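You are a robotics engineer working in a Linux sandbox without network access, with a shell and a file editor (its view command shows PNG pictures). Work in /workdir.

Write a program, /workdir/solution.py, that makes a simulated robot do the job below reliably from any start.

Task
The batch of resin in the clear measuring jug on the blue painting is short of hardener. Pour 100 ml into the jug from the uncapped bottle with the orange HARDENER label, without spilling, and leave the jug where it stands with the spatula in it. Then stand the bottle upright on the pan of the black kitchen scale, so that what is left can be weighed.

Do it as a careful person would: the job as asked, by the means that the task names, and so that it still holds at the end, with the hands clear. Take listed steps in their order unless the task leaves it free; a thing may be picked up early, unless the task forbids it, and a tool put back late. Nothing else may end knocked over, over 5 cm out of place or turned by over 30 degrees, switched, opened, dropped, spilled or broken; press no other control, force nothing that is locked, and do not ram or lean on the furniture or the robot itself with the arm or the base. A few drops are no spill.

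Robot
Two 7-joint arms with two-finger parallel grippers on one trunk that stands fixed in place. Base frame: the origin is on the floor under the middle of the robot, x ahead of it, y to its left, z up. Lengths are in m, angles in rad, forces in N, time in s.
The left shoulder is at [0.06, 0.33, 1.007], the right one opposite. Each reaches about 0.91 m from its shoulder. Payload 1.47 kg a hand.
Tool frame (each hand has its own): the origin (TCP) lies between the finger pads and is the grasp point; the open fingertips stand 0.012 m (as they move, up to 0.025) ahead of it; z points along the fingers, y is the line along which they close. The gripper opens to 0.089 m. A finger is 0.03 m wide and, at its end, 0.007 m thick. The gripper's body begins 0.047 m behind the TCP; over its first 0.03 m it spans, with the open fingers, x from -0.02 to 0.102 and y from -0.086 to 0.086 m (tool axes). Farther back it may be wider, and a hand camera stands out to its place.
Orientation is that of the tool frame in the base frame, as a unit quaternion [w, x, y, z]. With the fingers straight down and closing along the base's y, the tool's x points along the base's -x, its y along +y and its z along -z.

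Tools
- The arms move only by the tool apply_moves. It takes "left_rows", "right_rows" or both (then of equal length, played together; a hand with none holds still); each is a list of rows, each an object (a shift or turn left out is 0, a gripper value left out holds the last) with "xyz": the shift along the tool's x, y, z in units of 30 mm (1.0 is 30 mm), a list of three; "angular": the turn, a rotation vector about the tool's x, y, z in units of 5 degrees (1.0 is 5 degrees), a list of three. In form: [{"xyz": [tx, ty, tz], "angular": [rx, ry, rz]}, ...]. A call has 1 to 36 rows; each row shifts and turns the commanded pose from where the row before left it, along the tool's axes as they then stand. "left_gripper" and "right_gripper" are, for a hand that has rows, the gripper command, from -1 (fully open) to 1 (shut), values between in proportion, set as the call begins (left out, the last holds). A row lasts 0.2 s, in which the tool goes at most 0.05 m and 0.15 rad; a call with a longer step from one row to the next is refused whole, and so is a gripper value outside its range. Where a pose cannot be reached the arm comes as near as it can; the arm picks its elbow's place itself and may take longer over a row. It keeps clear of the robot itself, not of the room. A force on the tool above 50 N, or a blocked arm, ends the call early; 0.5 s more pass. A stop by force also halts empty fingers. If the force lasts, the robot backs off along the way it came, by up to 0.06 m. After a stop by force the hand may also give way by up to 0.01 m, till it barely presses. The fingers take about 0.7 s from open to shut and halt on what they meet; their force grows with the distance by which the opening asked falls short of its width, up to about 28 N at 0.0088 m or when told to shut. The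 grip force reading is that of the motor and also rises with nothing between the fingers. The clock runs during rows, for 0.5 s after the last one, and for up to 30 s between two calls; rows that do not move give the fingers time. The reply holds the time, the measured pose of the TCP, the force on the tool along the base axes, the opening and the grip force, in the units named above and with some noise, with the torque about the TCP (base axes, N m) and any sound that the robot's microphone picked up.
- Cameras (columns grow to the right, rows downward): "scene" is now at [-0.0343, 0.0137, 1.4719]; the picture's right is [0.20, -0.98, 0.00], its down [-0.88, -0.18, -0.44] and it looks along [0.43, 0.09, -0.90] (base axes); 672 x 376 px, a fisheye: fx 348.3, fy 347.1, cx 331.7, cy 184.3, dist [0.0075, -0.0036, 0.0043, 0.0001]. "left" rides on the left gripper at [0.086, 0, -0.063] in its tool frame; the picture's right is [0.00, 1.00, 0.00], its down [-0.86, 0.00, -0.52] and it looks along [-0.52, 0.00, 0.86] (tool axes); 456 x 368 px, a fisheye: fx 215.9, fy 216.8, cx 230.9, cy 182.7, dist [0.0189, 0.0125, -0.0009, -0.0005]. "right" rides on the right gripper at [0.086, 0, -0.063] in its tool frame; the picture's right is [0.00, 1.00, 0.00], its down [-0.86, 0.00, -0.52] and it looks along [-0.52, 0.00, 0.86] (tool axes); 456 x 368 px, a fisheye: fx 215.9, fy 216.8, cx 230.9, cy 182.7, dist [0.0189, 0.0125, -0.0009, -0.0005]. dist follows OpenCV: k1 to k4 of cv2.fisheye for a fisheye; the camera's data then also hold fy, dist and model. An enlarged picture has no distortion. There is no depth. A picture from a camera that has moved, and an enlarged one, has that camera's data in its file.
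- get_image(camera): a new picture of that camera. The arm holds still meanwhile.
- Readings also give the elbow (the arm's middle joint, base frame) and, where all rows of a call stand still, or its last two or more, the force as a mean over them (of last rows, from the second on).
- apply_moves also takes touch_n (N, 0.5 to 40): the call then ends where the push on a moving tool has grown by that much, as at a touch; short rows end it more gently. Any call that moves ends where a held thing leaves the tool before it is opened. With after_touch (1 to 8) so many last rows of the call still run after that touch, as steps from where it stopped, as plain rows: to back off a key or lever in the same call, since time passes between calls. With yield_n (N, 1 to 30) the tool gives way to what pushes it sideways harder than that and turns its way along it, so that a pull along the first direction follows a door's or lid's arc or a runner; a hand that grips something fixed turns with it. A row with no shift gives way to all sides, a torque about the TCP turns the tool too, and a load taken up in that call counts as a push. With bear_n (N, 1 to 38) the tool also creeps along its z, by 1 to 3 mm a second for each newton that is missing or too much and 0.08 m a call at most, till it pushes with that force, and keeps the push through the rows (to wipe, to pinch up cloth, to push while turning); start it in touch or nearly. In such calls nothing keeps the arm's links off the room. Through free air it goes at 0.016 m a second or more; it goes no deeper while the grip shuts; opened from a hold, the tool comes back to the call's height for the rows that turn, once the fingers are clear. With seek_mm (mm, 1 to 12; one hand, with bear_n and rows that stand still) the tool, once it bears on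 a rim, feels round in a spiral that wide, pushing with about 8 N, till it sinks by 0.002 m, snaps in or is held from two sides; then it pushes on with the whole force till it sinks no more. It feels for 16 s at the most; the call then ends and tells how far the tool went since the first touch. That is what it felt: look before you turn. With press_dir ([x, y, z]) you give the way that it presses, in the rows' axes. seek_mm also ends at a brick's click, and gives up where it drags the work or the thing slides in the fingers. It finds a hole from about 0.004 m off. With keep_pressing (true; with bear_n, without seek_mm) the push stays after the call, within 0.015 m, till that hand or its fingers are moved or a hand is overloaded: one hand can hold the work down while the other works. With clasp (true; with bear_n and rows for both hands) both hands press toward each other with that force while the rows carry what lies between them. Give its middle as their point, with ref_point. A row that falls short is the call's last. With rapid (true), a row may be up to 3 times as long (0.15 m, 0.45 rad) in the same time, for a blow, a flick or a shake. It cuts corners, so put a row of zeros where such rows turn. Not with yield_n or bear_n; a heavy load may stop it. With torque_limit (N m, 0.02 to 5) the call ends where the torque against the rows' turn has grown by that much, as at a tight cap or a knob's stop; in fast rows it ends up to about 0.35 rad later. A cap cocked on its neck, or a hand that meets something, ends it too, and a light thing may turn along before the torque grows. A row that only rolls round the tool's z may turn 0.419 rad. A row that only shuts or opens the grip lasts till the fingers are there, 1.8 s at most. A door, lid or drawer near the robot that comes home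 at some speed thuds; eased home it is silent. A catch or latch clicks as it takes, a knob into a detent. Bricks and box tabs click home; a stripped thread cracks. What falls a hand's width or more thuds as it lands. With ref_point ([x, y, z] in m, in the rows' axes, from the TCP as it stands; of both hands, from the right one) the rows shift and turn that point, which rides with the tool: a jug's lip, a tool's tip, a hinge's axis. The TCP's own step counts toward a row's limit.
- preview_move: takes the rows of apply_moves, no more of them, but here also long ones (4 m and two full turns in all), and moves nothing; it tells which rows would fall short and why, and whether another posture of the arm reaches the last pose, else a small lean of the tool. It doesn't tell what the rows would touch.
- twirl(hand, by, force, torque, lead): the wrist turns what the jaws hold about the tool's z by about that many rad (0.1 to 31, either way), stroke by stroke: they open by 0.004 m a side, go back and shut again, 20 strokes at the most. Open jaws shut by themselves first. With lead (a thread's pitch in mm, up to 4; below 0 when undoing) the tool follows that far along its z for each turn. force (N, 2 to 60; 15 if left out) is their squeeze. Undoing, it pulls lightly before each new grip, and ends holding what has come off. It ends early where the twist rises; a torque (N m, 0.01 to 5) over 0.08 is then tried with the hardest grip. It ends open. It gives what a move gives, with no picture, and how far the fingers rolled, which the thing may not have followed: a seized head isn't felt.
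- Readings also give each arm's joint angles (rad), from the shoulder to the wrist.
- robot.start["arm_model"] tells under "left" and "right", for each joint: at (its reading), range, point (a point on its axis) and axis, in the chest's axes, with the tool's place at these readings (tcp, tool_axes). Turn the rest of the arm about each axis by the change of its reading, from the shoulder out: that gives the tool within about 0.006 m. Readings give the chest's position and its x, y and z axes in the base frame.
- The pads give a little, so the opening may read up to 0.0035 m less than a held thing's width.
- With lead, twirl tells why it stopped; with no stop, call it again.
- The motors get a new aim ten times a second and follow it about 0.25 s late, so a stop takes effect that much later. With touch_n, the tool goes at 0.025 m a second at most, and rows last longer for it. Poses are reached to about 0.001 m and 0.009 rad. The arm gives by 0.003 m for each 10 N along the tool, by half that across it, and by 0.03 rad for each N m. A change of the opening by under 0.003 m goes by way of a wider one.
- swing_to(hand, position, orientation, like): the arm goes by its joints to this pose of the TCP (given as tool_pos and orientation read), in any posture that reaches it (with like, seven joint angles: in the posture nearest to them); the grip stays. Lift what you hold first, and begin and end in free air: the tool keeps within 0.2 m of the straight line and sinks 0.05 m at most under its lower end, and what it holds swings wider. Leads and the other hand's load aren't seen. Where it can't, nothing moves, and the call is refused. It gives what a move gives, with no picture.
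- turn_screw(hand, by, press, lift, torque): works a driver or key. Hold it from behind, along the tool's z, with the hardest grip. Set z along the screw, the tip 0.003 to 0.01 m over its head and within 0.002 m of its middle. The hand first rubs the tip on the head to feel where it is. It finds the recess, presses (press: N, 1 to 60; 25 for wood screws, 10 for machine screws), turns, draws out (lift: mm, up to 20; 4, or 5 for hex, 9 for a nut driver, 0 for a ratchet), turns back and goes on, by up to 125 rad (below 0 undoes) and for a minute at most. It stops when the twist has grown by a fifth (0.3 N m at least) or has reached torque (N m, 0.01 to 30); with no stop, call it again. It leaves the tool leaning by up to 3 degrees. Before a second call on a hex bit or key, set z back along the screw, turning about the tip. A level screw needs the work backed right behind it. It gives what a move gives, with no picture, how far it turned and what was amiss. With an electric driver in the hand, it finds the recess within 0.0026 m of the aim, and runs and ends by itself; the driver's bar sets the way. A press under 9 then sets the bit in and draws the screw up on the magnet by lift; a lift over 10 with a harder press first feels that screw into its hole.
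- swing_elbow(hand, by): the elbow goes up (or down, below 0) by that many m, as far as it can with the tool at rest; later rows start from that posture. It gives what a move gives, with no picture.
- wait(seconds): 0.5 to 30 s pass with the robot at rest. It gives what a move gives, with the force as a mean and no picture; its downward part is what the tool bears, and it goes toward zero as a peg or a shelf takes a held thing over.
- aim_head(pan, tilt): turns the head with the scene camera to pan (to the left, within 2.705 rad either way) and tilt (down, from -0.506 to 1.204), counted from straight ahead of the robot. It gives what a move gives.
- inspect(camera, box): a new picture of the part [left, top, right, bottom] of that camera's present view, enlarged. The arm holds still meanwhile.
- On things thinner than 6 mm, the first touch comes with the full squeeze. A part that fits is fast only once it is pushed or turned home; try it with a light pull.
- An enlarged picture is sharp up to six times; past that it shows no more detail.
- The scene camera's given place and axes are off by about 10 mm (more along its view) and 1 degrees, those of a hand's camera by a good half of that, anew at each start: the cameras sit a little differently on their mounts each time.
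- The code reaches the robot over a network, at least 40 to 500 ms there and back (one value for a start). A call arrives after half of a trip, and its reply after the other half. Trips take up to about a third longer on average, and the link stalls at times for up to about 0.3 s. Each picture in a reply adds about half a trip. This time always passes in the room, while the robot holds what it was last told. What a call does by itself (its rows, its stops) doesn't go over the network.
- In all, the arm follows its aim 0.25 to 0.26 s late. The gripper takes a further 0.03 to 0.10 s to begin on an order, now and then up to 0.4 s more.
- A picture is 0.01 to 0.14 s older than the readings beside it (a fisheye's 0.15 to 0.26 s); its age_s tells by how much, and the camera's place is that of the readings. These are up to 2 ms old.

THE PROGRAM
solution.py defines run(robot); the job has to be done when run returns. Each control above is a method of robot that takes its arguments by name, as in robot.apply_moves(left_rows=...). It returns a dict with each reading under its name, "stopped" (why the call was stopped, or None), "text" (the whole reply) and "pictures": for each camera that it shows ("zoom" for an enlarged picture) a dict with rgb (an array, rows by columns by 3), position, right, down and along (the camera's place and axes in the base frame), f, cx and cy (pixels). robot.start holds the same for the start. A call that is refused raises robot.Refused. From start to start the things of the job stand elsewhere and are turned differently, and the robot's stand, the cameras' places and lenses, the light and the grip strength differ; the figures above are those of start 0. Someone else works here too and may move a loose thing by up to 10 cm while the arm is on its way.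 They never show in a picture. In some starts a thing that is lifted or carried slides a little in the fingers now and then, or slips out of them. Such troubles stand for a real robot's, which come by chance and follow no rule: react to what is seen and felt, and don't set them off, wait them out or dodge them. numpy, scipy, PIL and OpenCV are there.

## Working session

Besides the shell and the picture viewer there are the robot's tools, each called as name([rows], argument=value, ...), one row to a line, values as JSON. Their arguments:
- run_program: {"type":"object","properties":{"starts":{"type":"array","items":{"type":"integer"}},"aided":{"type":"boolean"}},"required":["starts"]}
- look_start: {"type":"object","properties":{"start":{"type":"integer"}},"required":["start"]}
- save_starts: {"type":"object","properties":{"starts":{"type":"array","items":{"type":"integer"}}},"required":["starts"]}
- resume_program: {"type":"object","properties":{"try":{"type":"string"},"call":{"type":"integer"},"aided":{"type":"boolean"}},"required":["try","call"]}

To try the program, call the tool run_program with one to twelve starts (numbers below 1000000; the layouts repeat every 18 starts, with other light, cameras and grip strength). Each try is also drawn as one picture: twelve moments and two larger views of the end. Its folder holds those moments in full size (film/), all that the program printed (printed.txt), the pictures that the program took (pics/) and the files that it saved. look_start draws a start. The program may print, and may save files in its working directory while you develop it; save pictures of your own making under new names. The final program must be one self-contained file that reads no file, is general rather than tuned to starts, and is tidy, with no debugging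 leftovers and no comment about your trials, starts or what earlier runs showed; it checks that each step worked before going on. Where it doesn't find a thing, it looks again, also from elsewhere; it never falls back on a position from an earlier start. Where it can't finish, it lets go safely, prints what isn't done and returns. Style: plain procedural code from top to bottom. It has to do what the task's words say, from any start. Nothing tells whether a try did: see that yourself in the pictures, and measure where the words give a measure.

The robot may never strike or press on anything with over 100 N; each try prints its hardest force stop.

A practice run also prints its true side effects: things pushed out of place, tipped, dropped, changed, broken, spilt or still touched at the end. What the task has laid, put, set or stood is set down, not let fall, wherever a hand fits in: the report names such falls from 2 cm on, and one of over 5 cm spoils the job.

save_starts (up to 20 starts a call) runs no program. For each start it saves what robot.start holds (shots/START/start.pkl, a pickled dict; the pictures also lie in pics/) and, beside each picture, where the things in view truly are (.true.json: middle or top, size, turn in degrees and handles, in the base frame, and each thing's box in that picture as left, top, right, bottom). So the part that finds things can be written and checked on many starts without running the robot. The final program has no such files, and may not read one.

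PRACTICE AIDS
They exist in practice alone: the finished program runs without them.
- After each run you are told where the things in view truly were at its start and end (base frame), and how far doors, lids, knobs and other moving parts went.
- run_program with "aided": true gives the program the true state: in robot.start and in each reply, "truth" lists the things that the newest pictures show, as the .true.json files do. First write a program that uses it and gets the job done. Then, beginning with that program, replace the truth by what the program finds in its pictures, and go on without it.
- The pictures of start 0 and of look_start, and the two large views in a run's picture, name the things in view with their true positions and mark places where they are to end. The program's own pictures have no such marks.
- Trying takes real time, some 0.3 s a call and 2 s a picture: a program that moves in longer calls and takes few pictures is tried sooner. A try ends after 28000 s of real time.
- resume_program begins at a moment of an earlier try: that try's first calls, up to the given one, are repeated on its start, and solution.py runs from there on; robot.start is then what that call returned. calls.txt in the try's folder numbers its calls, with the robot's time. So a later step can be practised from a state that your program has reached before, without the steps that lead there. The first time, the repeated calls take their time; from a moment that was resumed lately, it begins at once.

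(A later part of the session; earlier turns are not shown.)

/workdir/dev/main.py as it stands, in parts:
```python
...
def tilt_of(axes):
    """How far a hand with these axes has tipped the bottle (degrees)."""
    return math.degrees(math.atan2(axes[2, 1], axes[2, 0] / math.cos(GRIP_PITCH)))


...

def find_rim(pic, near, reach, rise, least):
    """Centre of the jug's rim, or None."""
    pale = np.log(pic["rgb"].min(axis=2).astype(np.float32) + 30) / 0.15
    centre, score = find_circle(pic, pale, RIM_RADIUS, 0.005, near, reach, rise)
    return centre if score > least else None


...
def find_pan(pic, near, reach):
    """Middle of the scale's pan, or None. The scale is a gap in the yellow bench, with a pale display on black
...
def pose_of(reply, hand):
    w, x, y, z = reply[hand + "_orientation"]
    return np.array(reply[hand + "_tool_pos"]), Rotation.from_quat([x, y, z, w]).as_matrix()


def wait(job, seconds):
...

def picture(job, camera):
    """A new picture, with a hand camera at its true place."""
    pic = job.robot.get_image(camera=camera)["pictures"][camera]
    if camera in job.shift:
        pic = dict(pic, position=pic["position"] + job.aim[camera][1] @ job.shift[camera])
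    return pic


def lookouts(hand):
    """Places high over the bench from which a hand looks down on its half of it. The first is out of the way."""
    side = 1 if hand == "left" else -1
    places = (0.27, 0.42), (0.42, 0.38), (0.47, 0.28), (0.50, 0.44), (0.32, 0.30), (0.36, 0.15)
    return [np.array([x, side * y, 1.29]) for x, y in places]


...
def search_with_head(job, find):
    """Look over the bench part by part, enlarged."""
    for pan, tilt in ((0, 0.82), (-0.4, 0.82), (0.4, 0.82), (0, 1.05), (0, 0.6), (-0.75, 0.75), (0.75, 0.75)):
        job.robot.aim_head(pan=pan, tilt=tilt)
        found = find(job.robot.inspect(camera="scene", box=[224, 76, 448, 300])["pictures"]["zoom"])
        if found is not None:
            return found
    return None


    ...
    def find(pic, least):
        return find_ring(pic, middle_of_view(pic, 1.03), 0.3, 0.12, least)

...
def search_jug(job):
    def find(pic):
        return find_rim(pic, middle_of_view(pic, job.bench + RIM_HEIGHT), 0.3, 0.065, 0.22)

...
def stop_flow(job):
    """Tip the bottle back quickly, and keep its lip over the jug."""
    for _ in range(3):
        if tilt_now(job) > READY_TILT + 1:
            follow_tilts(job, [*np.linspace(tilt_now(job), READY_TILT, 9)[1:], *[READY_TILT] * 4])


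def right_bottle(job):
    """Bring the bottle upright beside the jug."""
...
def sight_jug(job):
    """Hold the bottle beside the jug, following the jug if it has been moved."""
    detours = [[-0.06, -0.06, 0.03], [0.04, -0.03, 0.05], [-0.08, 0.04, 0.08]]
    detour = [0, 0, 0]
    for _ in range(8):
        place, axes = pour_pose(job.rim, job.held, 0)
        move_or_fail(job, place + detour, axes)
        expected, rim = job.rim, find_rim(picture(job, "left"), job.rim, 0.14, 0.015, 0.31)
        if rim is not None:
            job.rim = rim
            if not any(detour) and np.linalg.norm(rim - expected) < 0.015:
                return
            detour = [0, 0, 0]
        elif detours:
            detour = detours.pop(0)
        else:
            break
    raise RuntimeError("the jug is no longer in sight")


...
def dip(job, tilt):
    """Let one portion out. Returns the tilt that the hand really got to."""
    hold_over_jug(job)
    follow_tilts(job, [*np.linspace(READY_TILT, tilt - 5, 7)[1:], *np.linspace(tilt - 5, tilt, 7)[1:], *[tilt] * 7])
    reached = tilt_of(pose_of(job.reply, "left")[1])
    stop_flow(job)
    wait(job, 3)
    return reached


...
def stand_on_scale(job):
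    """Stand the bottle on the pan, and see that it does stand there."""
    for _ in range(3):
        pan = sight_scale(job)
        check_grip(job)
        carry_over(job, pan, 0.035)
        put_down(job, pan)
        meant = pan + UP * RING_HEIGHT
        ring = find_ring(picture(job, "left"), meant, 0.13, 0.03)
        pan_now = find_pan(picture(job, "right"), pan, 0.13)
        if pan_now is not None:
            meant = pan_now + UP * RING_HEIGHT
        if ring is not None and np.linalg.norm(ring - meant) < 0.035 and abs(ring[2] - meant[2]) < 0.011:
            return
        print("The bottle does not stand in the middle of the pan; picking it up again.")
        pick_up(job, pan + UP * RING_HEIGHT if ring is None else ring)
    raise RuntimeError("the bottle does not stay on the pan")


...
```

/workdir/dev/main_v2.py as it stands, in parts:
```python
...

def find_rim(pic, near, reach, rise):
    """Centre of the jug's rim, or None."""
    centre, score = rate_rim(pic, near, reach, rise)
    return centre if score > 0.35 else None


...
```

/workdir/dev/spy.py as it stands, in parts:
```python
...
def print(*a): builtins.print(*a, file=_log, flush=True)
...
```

```bash
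cd /workdir; for s in 19 21 35 30; do echo == $s; grep -v "shift\|peak" runs/018_start$s/log.txt | sed 's/  */ /g; s/ open .*//' | cut -c1-100; done; python3 - <<'E'
import cv2,numpy as np
a=[cv2.resize(cv2.imread(f'runs/018_start{s}/display.png'),(300,300)) for s in (19,21,30)]
cv2.imwrite('view/a.png',np.hstack(a))
E
```

```text
== 19
 ring 0.62 [ 506. -125. 1019.] err [-8.5 -1.6 -8. ] 13.4
 INJECT bottle
 rim 0.26 [ 333. 348. 1133.] err [-159.9 24.5 54.4] 15.7
 rim 0.29 [ 491. 324. 1080.] err [-2.2 0.7 1.3] 19.3
 rim 0.44 [ 492. 323. 1077.] err [-1.2 -0.2 -1.7] 22.8
 INJECT jug
 ring 0.5 [ 518. -122. 1026.] err [ 2.6 1.2 -1.2] 34.8
The bottle is not where it was seen before.
 ring 0.51 [ 517. -121. 1028.] err [1.7 1.6 0.9] 39.1
 ring 0.61 [ 516. -122. 1029.] err [1.4 1.3 1.6] 41.8
 INJECT ring
The bottle is not where it was seen before.
 ring 0.5 [ 517. -121. 1027.] err [1.5 2.2 0.2] 46.5
The bottle is not where it was seen before.
 ring 0.52 [ 517. -122. 1025.] err [ 2.3 1.3 -1.7] 50.1
 ring 0.61 [ 516. -122. 1028.] err [1.2 1.3 0.9] 52.8
 ring 0.62 [ 516. -122. 1028.] err [0.9 0.9 1.5] 54.9
 held 0.51 [ 1.1 -3.6 -2.7] tilt 0
 held 0.5 [ 1.8 -0.7 -28.2] tilt 1
The bottle slipped; setting it down to grip it anew.
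 weigh 2 371.0 67.5
 STOP apply_moves stopped in row 4 (left hand): the force on the tool changed by as much 69.3 [0.8, 
 weigh 2 68.3 72.2
 ring 0.52 [ 520. -117. 1027.] err [ 2.5 2. -0.3] 79.1
 ring 0.61 [ 519. -118. 1028.] err [0.7 1.4 1.4] 82.0
 ring 0.63 [ 519. -118. 1028.] err [0.7 0.8 1.2] 84.0
 held 0.45 [-0.9 -0.7 -1.1] tilt 0
 rim 0.33 [ 495. 328. 1079.] err [ 1.8 4.2 -0.5] 103.7
 rim 0.48 [ 493. 325. 1081.] err [0.4 1.3 2.3] 106.7
 held 0.45 [ 0.3 -0.8 -1.9] tilt 70
 held 0.45 [ 0.6 -0.7 -1.1] tilt 70
 held 0.46 [ 0.8 -0.8 -1.9] tilt 70
 held 0.46 [ 0.6 -0.7 -1.1] tilt 70
 held 0.45 [ 0.8 -0.8 -1.9] tilt 70
Tipped to 87.4 degrees: 59 g poured so far.
Tipped to 88.4 degrees: 85 g poured so far.
 held 0.44 [ 0.3 -1.3 -1.9] tilt 70
Tipped to 87.5 degrees: 96 g poured so far.
 pan [ 486. -371. 879.] err [-1.6 -0.9 0.7] 462.4
 pan [ 486. -367. 879.] err [-1.8 3.5 0.7] 468.5
 INJECT scale
 pan [ 486. -374. 879.] err [-2.2 -3.7 0.7] 481.9
 held 0.42 [-2.3 -0.4 -2.7] tilt 1
 pan [ 486. -371. 879.] err [-2.1 -0.7 0.7] 486.7
 STOP apply_moves stopped in row 17 (left hand): the force on the tool changed by as muc 495.3 [0.8,
 weigh 2 264.0 498.1
 weigh 2 62.2 502.1
 ring 0.58 [ 488. -370. 1047.] err [0.6 1.2 2.2] 507.2
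 pan [ 486. -374. 879.] err [-2.4 -3.7 0.7] 507.2
Done: about 96 g of hardener poured, and the bottle stands on the scale.
== 21
 ring 0.59 [ 510. 82. 1014.] err [-14.8 17.6 -13.1] 14.8
 rim 0.27 [ 340. 400. 1106.] err [-153.1 -23.7 27.3] 17.1
 rim 0.35 [ 490. 420. 1085.] err [-3.3 -3.3 6. ] 20.7
 rim 0.39 [ 492. 424. 1076.] err [-0.8 0.4 -2.8] 24.2
 INJECT jug
 ring 0.57 [ 528. 65. 1027.] err [2.7 1.4 0.2] 36.2
 ring 0.61 [ 526. 65. 1029.] err [0.8 0.9 1.8] 39.0
 ring 0.64 [ 526. 65. 1029.] err [0.8 0.9 1.9] 41.2
 INJECT no bottle
 INJECT head
 ring 0.14 [ 407. 271. 1164.] err [-117.9 206.9 137. ] 51.2
 ring 0.27 [ 531. 60. 1021.] err [ 5.8 -3.5 -5.8] 54.7
 ring 0.33 [ 527. 71. 1037.] err [1.6 6.7 9.8] 57.7
 ring 0.54 [ 528. 65. 1025.] err [ 2.7 1.4 -1.6] 66.3
 ring 0.62 [ 527. 65. 1027.] err [2. 0.9 0. ] 69.4
 ring 0.64 [ 526. 65. 1029.] err [0.7 0.9 2. ] 71.6
 held 0.45 [ 0.5 0.2 -1.9] tilt 0
 rim 0.34 [ 491. 422. 1085.] err [-1.5 -1.5 5.6] 93.0
 rim 0.48 [ 493. 422. 1082.] err [-0.1 -1. 2.6] 96.0
 INJECT changed
The jug may have been moved; looking for it anew.
 rim 0.48 [ 493. 423. 1080.] err [ 0.3 -0.6 1.4] 180.9
Tipped to 87.4 degrees: 52 g poured so far.
Tipped to 88.2 degrees: 88 g poured so far.
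Tipped to 86.7 degrees: 94 g poured so far.
Tipped to 86.0 degrees: 98 g poured so far.
 pan [ 487. -273. 879.] err [-1.1 -2.8 1.5] 550.2
 pan [ 484. -273. 879.] err [-4.3 -3.3 1.5] 556.9
 INJECT no pan
 pan [ 486. -274. 879.] err [-1.8 -4.2 1.5] 578.8
 pan [ 484. -272. 879.] err [-3.9 -2.4 1.5] 584.9
 STOP apply_moves stopped in row 18 (left hand): the force on the tool changed by as muc 601.3 [0.0,
 weigh 2 230.4 604.2
 weigh 2 6.1 608.2
 ring 0.59 [ 483. -272. 1046.] err [ 1.4 -0.2 0.9] 613.5
 pan [ 487. -270. 879.] err [-0.7 0.5 1.5] 613.5
Done: about 98 g of hardener poured, and the bottle stands on the scale.
== 35
 ring 0.6 [ 458. 112. 1028.] err [-3.4 2.6 1.3] 11.0
 rim 0.32 [ 440. 422. 1079.] err [-3. -1.1 -0.2] 12.8
 rim 0.41 [ 442. 424. 1075.] err [-1. 0.5 -3.7] 16.1
 ring 0.54 [ 462. 108. 1030.] err [ 0.8 -0.7 2.7] 26.6
 ring 0.62 [ 462. 108. 1029.] err [ 0.7 -1.2 1.9] 29.0
 ring 0.64 [ 462. 107. 1028.] err [ 0.9 -1.6 1.2] 30.9
 held 0.49 [-2. 0.2 -1.8] tilt 0
 held 0.53 [-1.5 -1.5 -1.8] tilt 0
 INJECT no rim
 rim 0.43 [ 443. 421. 1085.] err [-0.1 -2.9 5.6] 49.8
 rim 0.5 [ 443. 422. 1083.] err [ 0.4 -1.7 4. ] 52.2
 INJECT slid
The bottle has slid in the fingers; setting it down to grip it anew.
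 held 0.5 [-1.5 -1. -1.8] tilt 0
 STOP apply_moves stopped in row 17 (left hand): the force on the tool changed by as muc 218.2 [-0.4
 weigh 2 266.1 220.9
 weigh 2 79.5 224.6
 ring 0.54 [ 465. 108. 1029.] err [ 1.6 -1.1 2.4] 231.2
 ring 0.62 [ 464. 107. 1028.] err [ 1.4 -2.2 0.9] 233.5
 ring 0.64 [ 464. 107. 1028.] err [ 1.5 -2.2 0.7] 235.3
 held 0.52 [-0.9 1.1 1.1] tilt 0
 rim 0.49 [ 443. 423. 1082.] err [ 0.1 -0.6 2.8] 252.2
Tipped to 87.4 degrees: 52 g poured so far.
Stopped, as of an injected fault. About 52 g poured. Not done: pour 100 ml of hardener into the jug;
 STOP apply_moves stopped in row 16 (left hand): the force on the tool changed by as muc 320.7 [-1.0
 weigh 2 275.2 323.4
 weigh 2 101.9 326.9
 weigh 2 -259.9 330.5
== 30
 ring 0.57 [ 574. 98. 1019.] err [-21.8 -7.2 -7.9] 12.4
 rim 0.34 [ 533. 426. 1086.] err [-9.7 2.5 7.1] 14.2
 rim 0.31 [ 539. 424. 1084.] err [-3.8 0.8 5.2] 17.2
 ring 0.57 [ 597. 104. 1027.] err [ 0.6 -0.9 -0.1] 27.6
 ring 0.64 [ 597. 105. 1027.] err [ 0.6 -0.4 0. ] 29.9
 ring 0.66 [ 596. 105. 1028.] err [-0.5 0. 1.1] 31.7
 held 0.62 [ 0.4 -0.3 -0.8] tilt 0
 rim 0.45 [ 545. 424. 1077.] err [ 2. 0.4 -2.3] 48.1
Tipped to 87.2 degrees: 57 g poured so far.
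Tipped to 87.7 degrees: 85 g poured so far.
Tipped to 87.1 degrees: 91 g poured so far.
Tipped to 86.4 degrees: 98 g poured so far.
 pan [ 533. -283. 879.] err [ -4.6 -13.3 0.6] 462.0
 pan [ 532. -280. 879.] err [-5.5 -9.8 0.6] 467.5
 pan [ 535. -280. 879.] err [ -2.5 -10. 0.6] 481.0
 STOP apply_moves stopped in row 17 (left hand): the force on the tool changed by as muc 488.4 [0.0,
 weigh 2 28.5 491.0
 ring 0.6 [ 533. -279. 1048.] err [-1.3 1. 2.6] 495.7
 pan [ 536. -277. 879.] err [-2.4 -7. 0.6] 495.7
Done: about 98 g of hardener poured, and the bottle stands on the scale.
```

View /workdir/view/a.png

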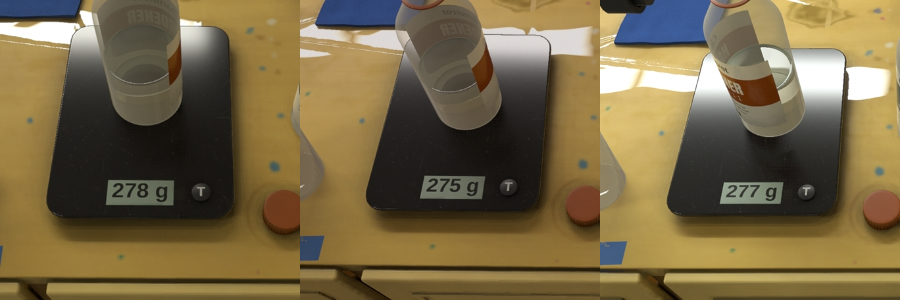

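```bash
cd /workdir/dev && cp main.py main_v3.py && python3 - <<'E'
s=open('main.py').read()
def rep(a,b):
    global s
    assert s.count(a)==1,(s.count(a),a)
    s=s.replace(a,b)
def between(a,b,new):
    global s
    i=s.index(a); j=s.index(b,i); s=s[:i]+new+s[j:]
between('def picture','def lookouts','''def picture(job, camera, half=None):
    """A new picture, with a hand camera at its true place. With half, so many pixels round its middle, enlarged."""
    if half is None:
        pic = job.robot.get_image(camera=camera)["pictures"][camera]
    else:
        row, column = (size // 2 for size in job.robot.start["pictures"][camera]["rgb"].shape[:2])
        box = [column - half, row - half, column + half, row + half]
        pic = job.robot.inspect(camera=camera, box=box)["pictures"]["zoom"]
    if camera in job.shift:
        pic = dict(pic, position=pic["position"] + job.aim[camera][1] @ job.shift[camera])
    return pic


''')
rep('''find(job.robot.inspect(camera="scene", box=[224, 76, 448, 300])["pictures"]["zoom"])''','''find(picture(job, "scene", 112))''')
rep('''pan_now = find_pan(picture(job, "right"), pan, 0.13)''','''pan_now = find_pan(picture(job, "right", 120), pan, 0.13)''')
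rep('''def find_rim(pic, near, reach, rise, least):
    """Centre of the jug's rim, or None."""''','''def find_rim(pic, near, reach, rise):
    """Centre of the jug's rim, or None. The clear rim is faint, so a find wants a second look from elsewhere."""''')
rep('''RIM_RADIUS, 0.005, near, reach, rise)
    return centre if score > least else None''','''RIM_RADIUS, 0.005, near, reach, rise)
    return centre if score > 0.24 else None''')
rep("0.3, 0.065, 0.22)","0.3, 0.065)")
rep("job.rim, 0.14, 0.015, 0.31)","job.rim, 0.14, 0.015)")
rep('''    reached = tilt_of(pose_of(job.reply, "left")[1])
    stop_flow(job)
    wait(job, 3)
''','''    reached, stopped = tilt_of(pose_of(job.reply, "left")[1]), job.reply["stopped"]
    stop_flow(job)
    wait(job, 3)
    if stopped:
        print("The hand was stopped over the jug:", stopped)
        right_bottle(job)
''')
open('main.py','w').write(s)
E
awk 'length>120{print FILENAME": "FNR}' main.py; python3 -m pyflakes main.py 2>/dev/null; sed -n '1,48p;345,760p' main.py
```

```text
"""Pour 100 ml of hardener into the measuring jug, then stand the bottle on the kitchen scale.

The left arm handles the bottle. The right hand only lends its camera, which watches the scale.
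The hardener goes in by portions, and the wrist weighs the bottle between them.
"""
import math
from functools import partial
from types import SimpleNamespace

import cv2
import numpy as np
from scipy import ndimage
from scipy.spatial.transform import Rotation

UP = np.array([0.0, 0.0, 1.0])
FINGERS_DOWN = np.diag([-1.0, 1.0, -1.0])

# The things (m). The bottle is known by the orange ring that its cap left on the neck.
RING_RADIUS = 0.0171
RING_HEIGHT = 0.1675
LIP_OVER_RING = 0.016
LIP_RADIUS = 0.016
RIM_RADIUS = 0.0645
RIM_HEIGHT = 0.22
SCALE_LENGTH, SCALE_WIDTH, SCALE_HEIGHT = 0.22, 0.17, 0.018
DISPLAY_OFFSET, PAN_OFFSET = 0.084, 0.018

# The grip: from the side and somewhat from above, so that the hand clears the cups on the bench.
GRIP_PITCH = math.radians(30)
GRIP_HEIGHT = 0.112
GRIP_OPENING = 0.057
FULL_OPENING = 0.089
BORNE_MASS = 100.0
WRIST_ON_TOP = [0.8, -0.2, 0.0, 2.2, -1.8, 0.6, 2.1]

# The pour (tilts in degrees, masses in g). The bottle tips to the left, over the near side of the jug, and in the
# plane in which the fingers close, so that its weight cannot turn it between the pads.
DOSE = 100 * 0.98
POUR_YAW = math.radians(-10)
LIP_FROM_RIM = np.array([-0.031, -0.022, 0.065])
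READY_TILT, STEEPEST_TILT = 70.0, 95.0
# Held level, the bottle stops running at about LEVEL_MASS, and at MASS_PER_DEGREE more for each degree short of
# that. One short dip lets out the square of the excess, divided by DIP_SPREAD.
LEVEL_MASS, MASS_PER_DEGREE, DIP_SPREAD = 165.0, 20.0, 440.0


# ---------------------------------------------------------------- geometry

    side = 1 if hand == "left" else -1
    places = (0.27, 0.42), (0.42, 0.38), (0.47, 0.28), (0.50, 0.44), (0.32, 0.30), (0.36, 0.15)
    return [np.array([x, side * y, 1.29]) for x, y in places]


def prepare_hand(job, hand):
    """Take a hand out of the head's view, and find where its camera really sits."""
    pictures = [job.robot.start["pictures"][hand]]
    job.mount[hand] = seen_from(pictures[0], *pose_of(job.robot.start, hand))
    for place in lookouts(hand):
        move(job, place, FINGERS_DOWN, hand, speed=0.2, **{hand + "_gripper": -1})
        pictures.append(picture(job, hand))
        shift = find_camera_shift(job.mount[hand], pictures)
        if shift is not None:
            job.shift[hand] = shift
            job.mount[hand]["position"] += shift
            move(job, lookouts(hand)[0], hand=hand, speed=0.2)
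            return
    raise RuntimeError(f"the {hand} camera does not see its fingers")


def search_from_above(job, hand, find):
    """Look with a hand from one lookout after another, until two looks agree. Then take it out of the way."""
    finds, agreed = [], None
    for place in lookouts(hand):
        move(job, place, hand=hand, speed=0.2)
        found = find(picture(job, hand))
        if found is not None:
            if any(np.linalg.norm(found - earlier) < 0.022 for earlier in finds):
                agreed = found
                break
            finds.append(found)
    move(job, lookouts(hand)[0], hand=hand, speed=0.2)
    return agreed


def search_with_head(job, find):
    """Look over the bench part by part, enlarged."""
    for pan, tilt in ((0, 0.82), (-0.4, 0.82), (0.4, 0.82), (0, 1.05), (0, 0.6), (-0.75, 0.75), (0.75, 0.75)):
        job.robot.aim_head(pan=pan, tilt=tilt)
        found = find(picture(job, "scene", 112))
        if found is not None:
            return found
    return None


def search_bottle(job):
    def find(pic, least):
        return find_ring(pic, middle_of_view(pic, 1.03), 0.3, 0.12, least)

    ring = search_with_head(job, partial(find, least=0.38))
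    for hand in ("left", "right"):
        if ring is None:
            ring = search_from_above(job, hand, partial(find, least=0.22))
    if ring is None:
        raise RuntimeError("no upright hardener bottle is in sight")
    return ring


def search_jug(job):
    def find(pic):
        return find_rim(pic, middle_of_view(pic, job.bench + RIM_HEIGHT), 0.3, 0.065)

    rim = search_from_above(job, "left", find)
    if rim is None:
        raise RuntimeError("the jug is not in sight")
    return rim


def search_scale(job):
    def find(pic):
        return find_pan(pic, middle_of_view(pic, job.bench + SCALE_HEIGHT), 0.3)

    pan = search_from_above(job, "right", find)
    if pan is None:
        pan = search_with_head(job, find)
    if pan is None:
        raise RuntimeError("the scale is not in sight")
    return pan


def ring_in_hand(job):
    """The ring's centre in the tool frame, or None if it is not over the fingers."""
    pic = dict(job.mount["left"], rgb=picture(job, "left")["rgb"])
    upright = side_grip(0).T
    return find_ring(pic, upright @ UP * (RING_HEIGHT - GRIP_HEIGHT - 0.01), 0.025, 0.035, 0.23, upright)


def grip_error(held):
    """How far the bottle sits from the meant grip: ahead, to the left and up."""
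    return side_grip(0) @ held - UP * (RING_HEIGHT - GRIP_HEIGHT)


def check_grip(job):
    """See how the bottle sits in the hand. Tells whether it sits well enough to be tipped."""
    held = ring_in_hand(job)
    if held is None or job.reply["left_opening"] < GRIP_OPENING + 0.004:
        return False
    job.held = held
    ahead, _, up = grip_error(held)
    return abs(ahead) < 0.009 and up > -0.013


# ---------------------------------------------------------------- handling the bottle

def over_bottle(ring, back, up):
    """A pose so far behind and above the grip of a standing bottle."""
    yaw = yaw_toward(ring)
    return ring + UP * (GRIP_HEIGHT - RING_HEIGHT + up) - heading(yaw) * back, side_grip(yaw)


def back_away(job):
    """Draw the open hand up and back from the bottle."""
    place, axes = job.aim["left"]
    move_or_fail(job, place - 0.06 * unit(axes[:, 2] * [1, 1, 0]) + 0.09 * UP, speed=0.08)


def sight_bottle(job, ring):
    """Bring the hand up to the bottle step by step, following it if it has been moved. Returns its ring, or None."""
    for _ in range(4):
        for back, up, leeway in ((0.09, 0.17, 0.05), (0.06, 0.09, 0.012), (0.035, 0.05, 0.008)):
            move_or_fail(job, *over_bottle(ring, back, up))
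            expected, ring = ring, find_ring(picture(job, "left"), ring, 0.16, up / 3)
            if ring is None or np.linalg.norm(ring - expected) > leeway:
                break
        else:
            return ring
        print("The bottle is not where it was seen before.")
        move_or_fail(job, *over_bottle(expected, 0.09, 0.17))
        if ring is None:
            ring = find_ring(picture(job, "left"), expected, 0.16, 0.06)
        if ring is None:
            break
    return None


def let_go(job):
    set_opening(job, FULL_OPENING)
    job.holding = False
    back_away(job)


def put_down(job, spot):
    """Lower the bottle until what lies at the spot bears it, then let go and back away."""
    for _ in range(4):
        place, axes = job.aim["left"]
        depth = (place + axes @ job.held)[2] - RING_HEIGHT - spot[2] + 0.015
        count = int(np.clip(depth / 0.0025, 2, 36))
        follow(job, [(place - UP * 0.0025 * i, axes) for i in range(1, count + 1)], touch_n=2.5)
        for _ in range(6):
            if weigh(job, 2) < BORNE_MASS:
                let_go(job)
                return
            place, axes = job.aim["left"]
            follow(job, [(place - UP * 0.0008, axes)])
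    raise RuntimeError("nothing bears the bottle")


def carry_over(job, spot, clearance):
    """Bring the bottle upright over a spot, with its foot so far above it."""
    axes = side_grip(yaw_toward(spot))
    move_or_fail(job, spot + UP * (RING_HEIGHT + clearance) - axes @ job.held, axes)


def grasp_and_lift(job, ring):
    """One try to take the bottle from where it stands. If it fails, the bottle stands free again."""
    place, axes = over_bottle(ring, 0, 0)
    held = ring_in_hand(job) if move(job, place, axes, speed=0.04, touch_n=4) else None
    if held is None or np.abs(grip_error(held)).max() > 0.006:
        print("The bottle is not between the fingers; backing away.")
        back_away(job)
        return False
    job.held, job.home, job.holding = held, ring - UP * RING_HEIGHT, True
    set_opening(job, GRIP_OPENING)
    if all(move(job, place + UP * height, speed=0.06) and check_grip(job) for height in (0.03, 0.07, 0.13)):
        return True
    print("The bottle slipped; setting it down to grip it anew.")
    if weigh(job, 2) > BORNE_MASS:
        put_down(job, job.home)
    else:
        let_go(job)
    return False


def pick_up(job, ring):
    for _ in range(12):
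        sighted = sight_bottle(job, ring)
        if sighted is None:
            move_or_fail(job, *over_bottle(ring, 0.12, 0.27))
            move_or_fail(job, lookouts("left")[0], speed=0.2)
            ring = search_bottle(job)
            swing(job, *over_bottle(ring, 0.09, 0.27))
        elif grasp_and_lift(job, sighted):
            return
        else:
            ring = sighted
    raise RuntimeError("the bottle could not be picked up")


def put_back(job):
    """Stand the bottle where it was taken from."""
    carry_over(job, job.home, 0.13)
    check_grip(job)
    carry_over(job, job.home, 0.035)
    put_down(job, job.home)


# ---------------------------------------------------------------- pouring

def tilt_now(job):
    return tilt_of(job.aim["left"][1])


def follow_tilts(job, tilts):
    return follow(job, [pour_pose(job.rim, job.held, tilt) for tilt in tilts])


def stop_flow(job):
    """Tip the bottle back quickly, and keep its lip over the jug."""
    for _ in range(3):
        if tilt_now(job) > READY_TILT + 1:
            follow_tilts(job, [*np.linspace(tilt_now(job), READY_TILT, 9)[1:], *[READY_TILT] * 4])


def right_bottle(job):
    """Bring the bottle upright beside the jug."""
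    stop_flow(job)
    for _ in range(3):
        if tilt_now(job) > 2:
            follow_tilts(job, tilt_now(job) * (1 - eased(32)))
    if tilt_now(job) > 2:
        raise RuntimeError("the bottle could not be brought upright")


def sight_jug(job):
    """Hold the bottle beside the jug, following the jug if it has been moved."""
    detours = [[-0.06, -0.06, 0.03], [0.04, -0.03, 0.05], [-0.08, 0.04, 0.08]]
    detour = [0, 0, 0]
    for _ in range(8):
        place, axes = pour_pose(job.rim, job.held, 0)
        move_or_fail(job, place + detour, axes)
        expected, rim = job.rim, find_rim(picture(job, "left"), job.rim, 0.14, 0.015)
        if rim is not None:
            job.rim = rim
            if not any(detour) and np.linalg.norm(rim - expected) < 0.015:
                return
            detour = [0, 0, 0]
        elif detours:
            detour = detours.pop(0)
        else:
            break
    raise RuntimeError("the jug is no longer in sight")


def hold_over_jug(job):
    """See to it that the bottle's lip is over the jug, just short of pouring, and that the grip is sound."""
    for _ in range(16):
        if not check_grip(job):
            print("The bottle has slid in the fingers; setting it down to grip it anew.")
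            right_bottle(job)
            put_back(job)
            pick_up(job, job.home + UP * RING_HEIGHT)
        elif tilt_now(job) > 2:
            return
        else:
            sight_jug(job)
            if check_grip(job) and not follow_tilts(job, READY_TILT * eased(32)):
                raise RuntimeError("the bottle could not be brought over the jug")
    raise RuntimeError("the bottle keeps sliding in the fingers")


def weigh_over_jug(job, count):
    """The mean of so many weighings of the bottle, with an eye on the grip and on the jug."""
    masses = []
    for _ in range(count):
        hold_over_jug(job)
        before = picture(job, "left")
        masses.append(weigh(job, 30))
        if jug_side_changed(before, picture(job, "left")):
            print("The jug may have been moved; looking for it anew.")
            right_bottle(job)
    return np.mean(masses)


def dip(job, tilt):
    """Let one portion out. Returns the tilt that the hand really got to."""
    hold_over_jug(job)
    follow_tilts(job, [*np.linspace(READY_TILT, tilt - 5, 7)[1:], *np.linspace(tilt - 5, tilt, 7)[1:], *[tilt] * 7])
    reached, stopped = tilt_of(pose_of(job.reply, "left")[1]), job.reply["stopped"]
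    stop_flow(job)
    wait(job, 3)
    if stopped:
        print("The hand was stopped over the jug:", stopped)
        right_bottle(job)
    return reached


def pour(job):
    """Pour in ever smaller portions, learning from each how steep the next must be."""
    full = mass = weigh_over_jug(job, 4)
    level_mass = LEVEL_MASS
    for count in range(10):
        missing = DOSE - job.poured
        if missing < 3:
            break
        portion = missing * (0.55 if count == 0 else 0.75 if missing > 16 else 0.95)
        tilt = 90 - (mass - level_mass - math.sqrt(DIP_SPREAD * portion)) / MASS_PER_DEGREE
        tilt = dip(job, np.clip(tilt, READY_TILT + 8, STEEPEST_TILT))
        before, mass = mass, weigh_over_jug(job, 1)
        if full - mass > DOSE - 20:
            mass = (mass + weigh_over_jug(job, 1)) / 2
        if job.reply["left_opening"] < GRIP_OPENING + 0.004:
            raise RuntimeError("the bottle is no longer in the hand")
        job.poured = full - mass
        print(f"Tipped to {tilt:.1f} degrees: {job.poured:.0f} g poured so far.")
        shown = before - math.sqrt(DIP_SPREAD * max(before - mass, 0)) - (90 - tilt) * MASS_PER_DEGREE
        level_mass += (shown - level_mass) * portion / (portion + 25)
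    right_bottle(job)
    if job.poured < DOSE - 8:
        raise RuntimeError("too little hardener comes out")


# ---------------------------------------------------------------- weighing what is left

def sight_scale(job):
    """Hold the bottle over the scale's pan, following the scale if it has been moved. Returns the pan's middle."""
    pan = search_scale(job)
    for _ in range(5):
        check_grip(job)
        carry_over(job, pan, 0.11)
        expected, pan = pan, find_pan(picture(job, "right"), pan, 0.13)
        if pan is None:
            carry_over(job, job.home, 0.13)
            pan = search_scale(job)
        if np.linalg.norm(pan - expected) < 0.02:
            return pan
    raise RuntimeError("the scale does not stay in one place")


def stand_on_scale(job):
    """Stand the bottle on the pan, and see that it does stand there."""
    for _ in range(3):
        pan = sight_scale(job)
        check_grip(job)
        carry_over(job, pan, 0.035)
        put_down(job, pan)
        meant = pan + UP * RING_HEIGHT
        ring = find_ring(picture(job, "left"), meant, 0.13, 0.03)
        pan_now = find_pan(picture(job, "right", 120), pan, 0.13)
        if pan_now is not None:
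            meant = pan_now + UP * RING_HEIGHT
        if ring is not None and np.linalg.norm(ring - meant) < 0.035 and abs(ring[2] - meant[2]) < 0.011:
            return
        print("The bottle does not stand in the middle of the pan; picking it up again.")
        pick_up(job, pan + UP * RING_HEIGHT if ring is None else ring)
    raise RuntimeError("the bottle does not stay on the pan")


def withdraw(job):
    place, axes = job.aim["left"]
    move(job, np.array([0.38, 0.05, max(place[2], 1.22)]), side_grip(0), speed=0.15)


def let_go_safely(job):
    if job.holding:
        try:
            right_bottle(job)
            put_back(job)
            withdraw(job)
        except (RuntimeError, job.robot.Refused) as trouble:
            print("The bottle could not be put back:", trouble)


def run(robot):
    job = SimpleNamespace(robot=robot, reply=robot.start, mount={}, shift={}, holding=False, poured=0.0,
                          aim={hand: pose_of(robot.start, hand) for hand in ("left", "right")},
                          held=None, home=None, bench=None, rim=None)
    steps_left = ["pour 100 ml of hardener into the jug", "stand the bottle on the scale"]
    try:
        for hand in ("left", "right"):
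            prepare_hand(job, hand)
        ring = search_bottle(job)
        job.bench = ring[2] - RING_HEIGHT
        job.rim = search_jug(job)
        swing(job, *over_bottle(ring, 0.09, 0.27))
        pick_up(job, ring)
        job.bench = job.home[2]
        pour(job)
        steps_left.pop(0)
        stand_on_scale(job)
        withdraw(job)
        print(f"Done: about {job.poured:.0f} g of hardener poured, and the bottle stands on the scale.")
    except (RuntimeError, robot.Refused) as trouble:
        print(f"Stopped, as {trouble}. About {job.poured:.0f} g poured. Not done: {'; '.join(steps_left)}.")
        let_go_safely(job)
```

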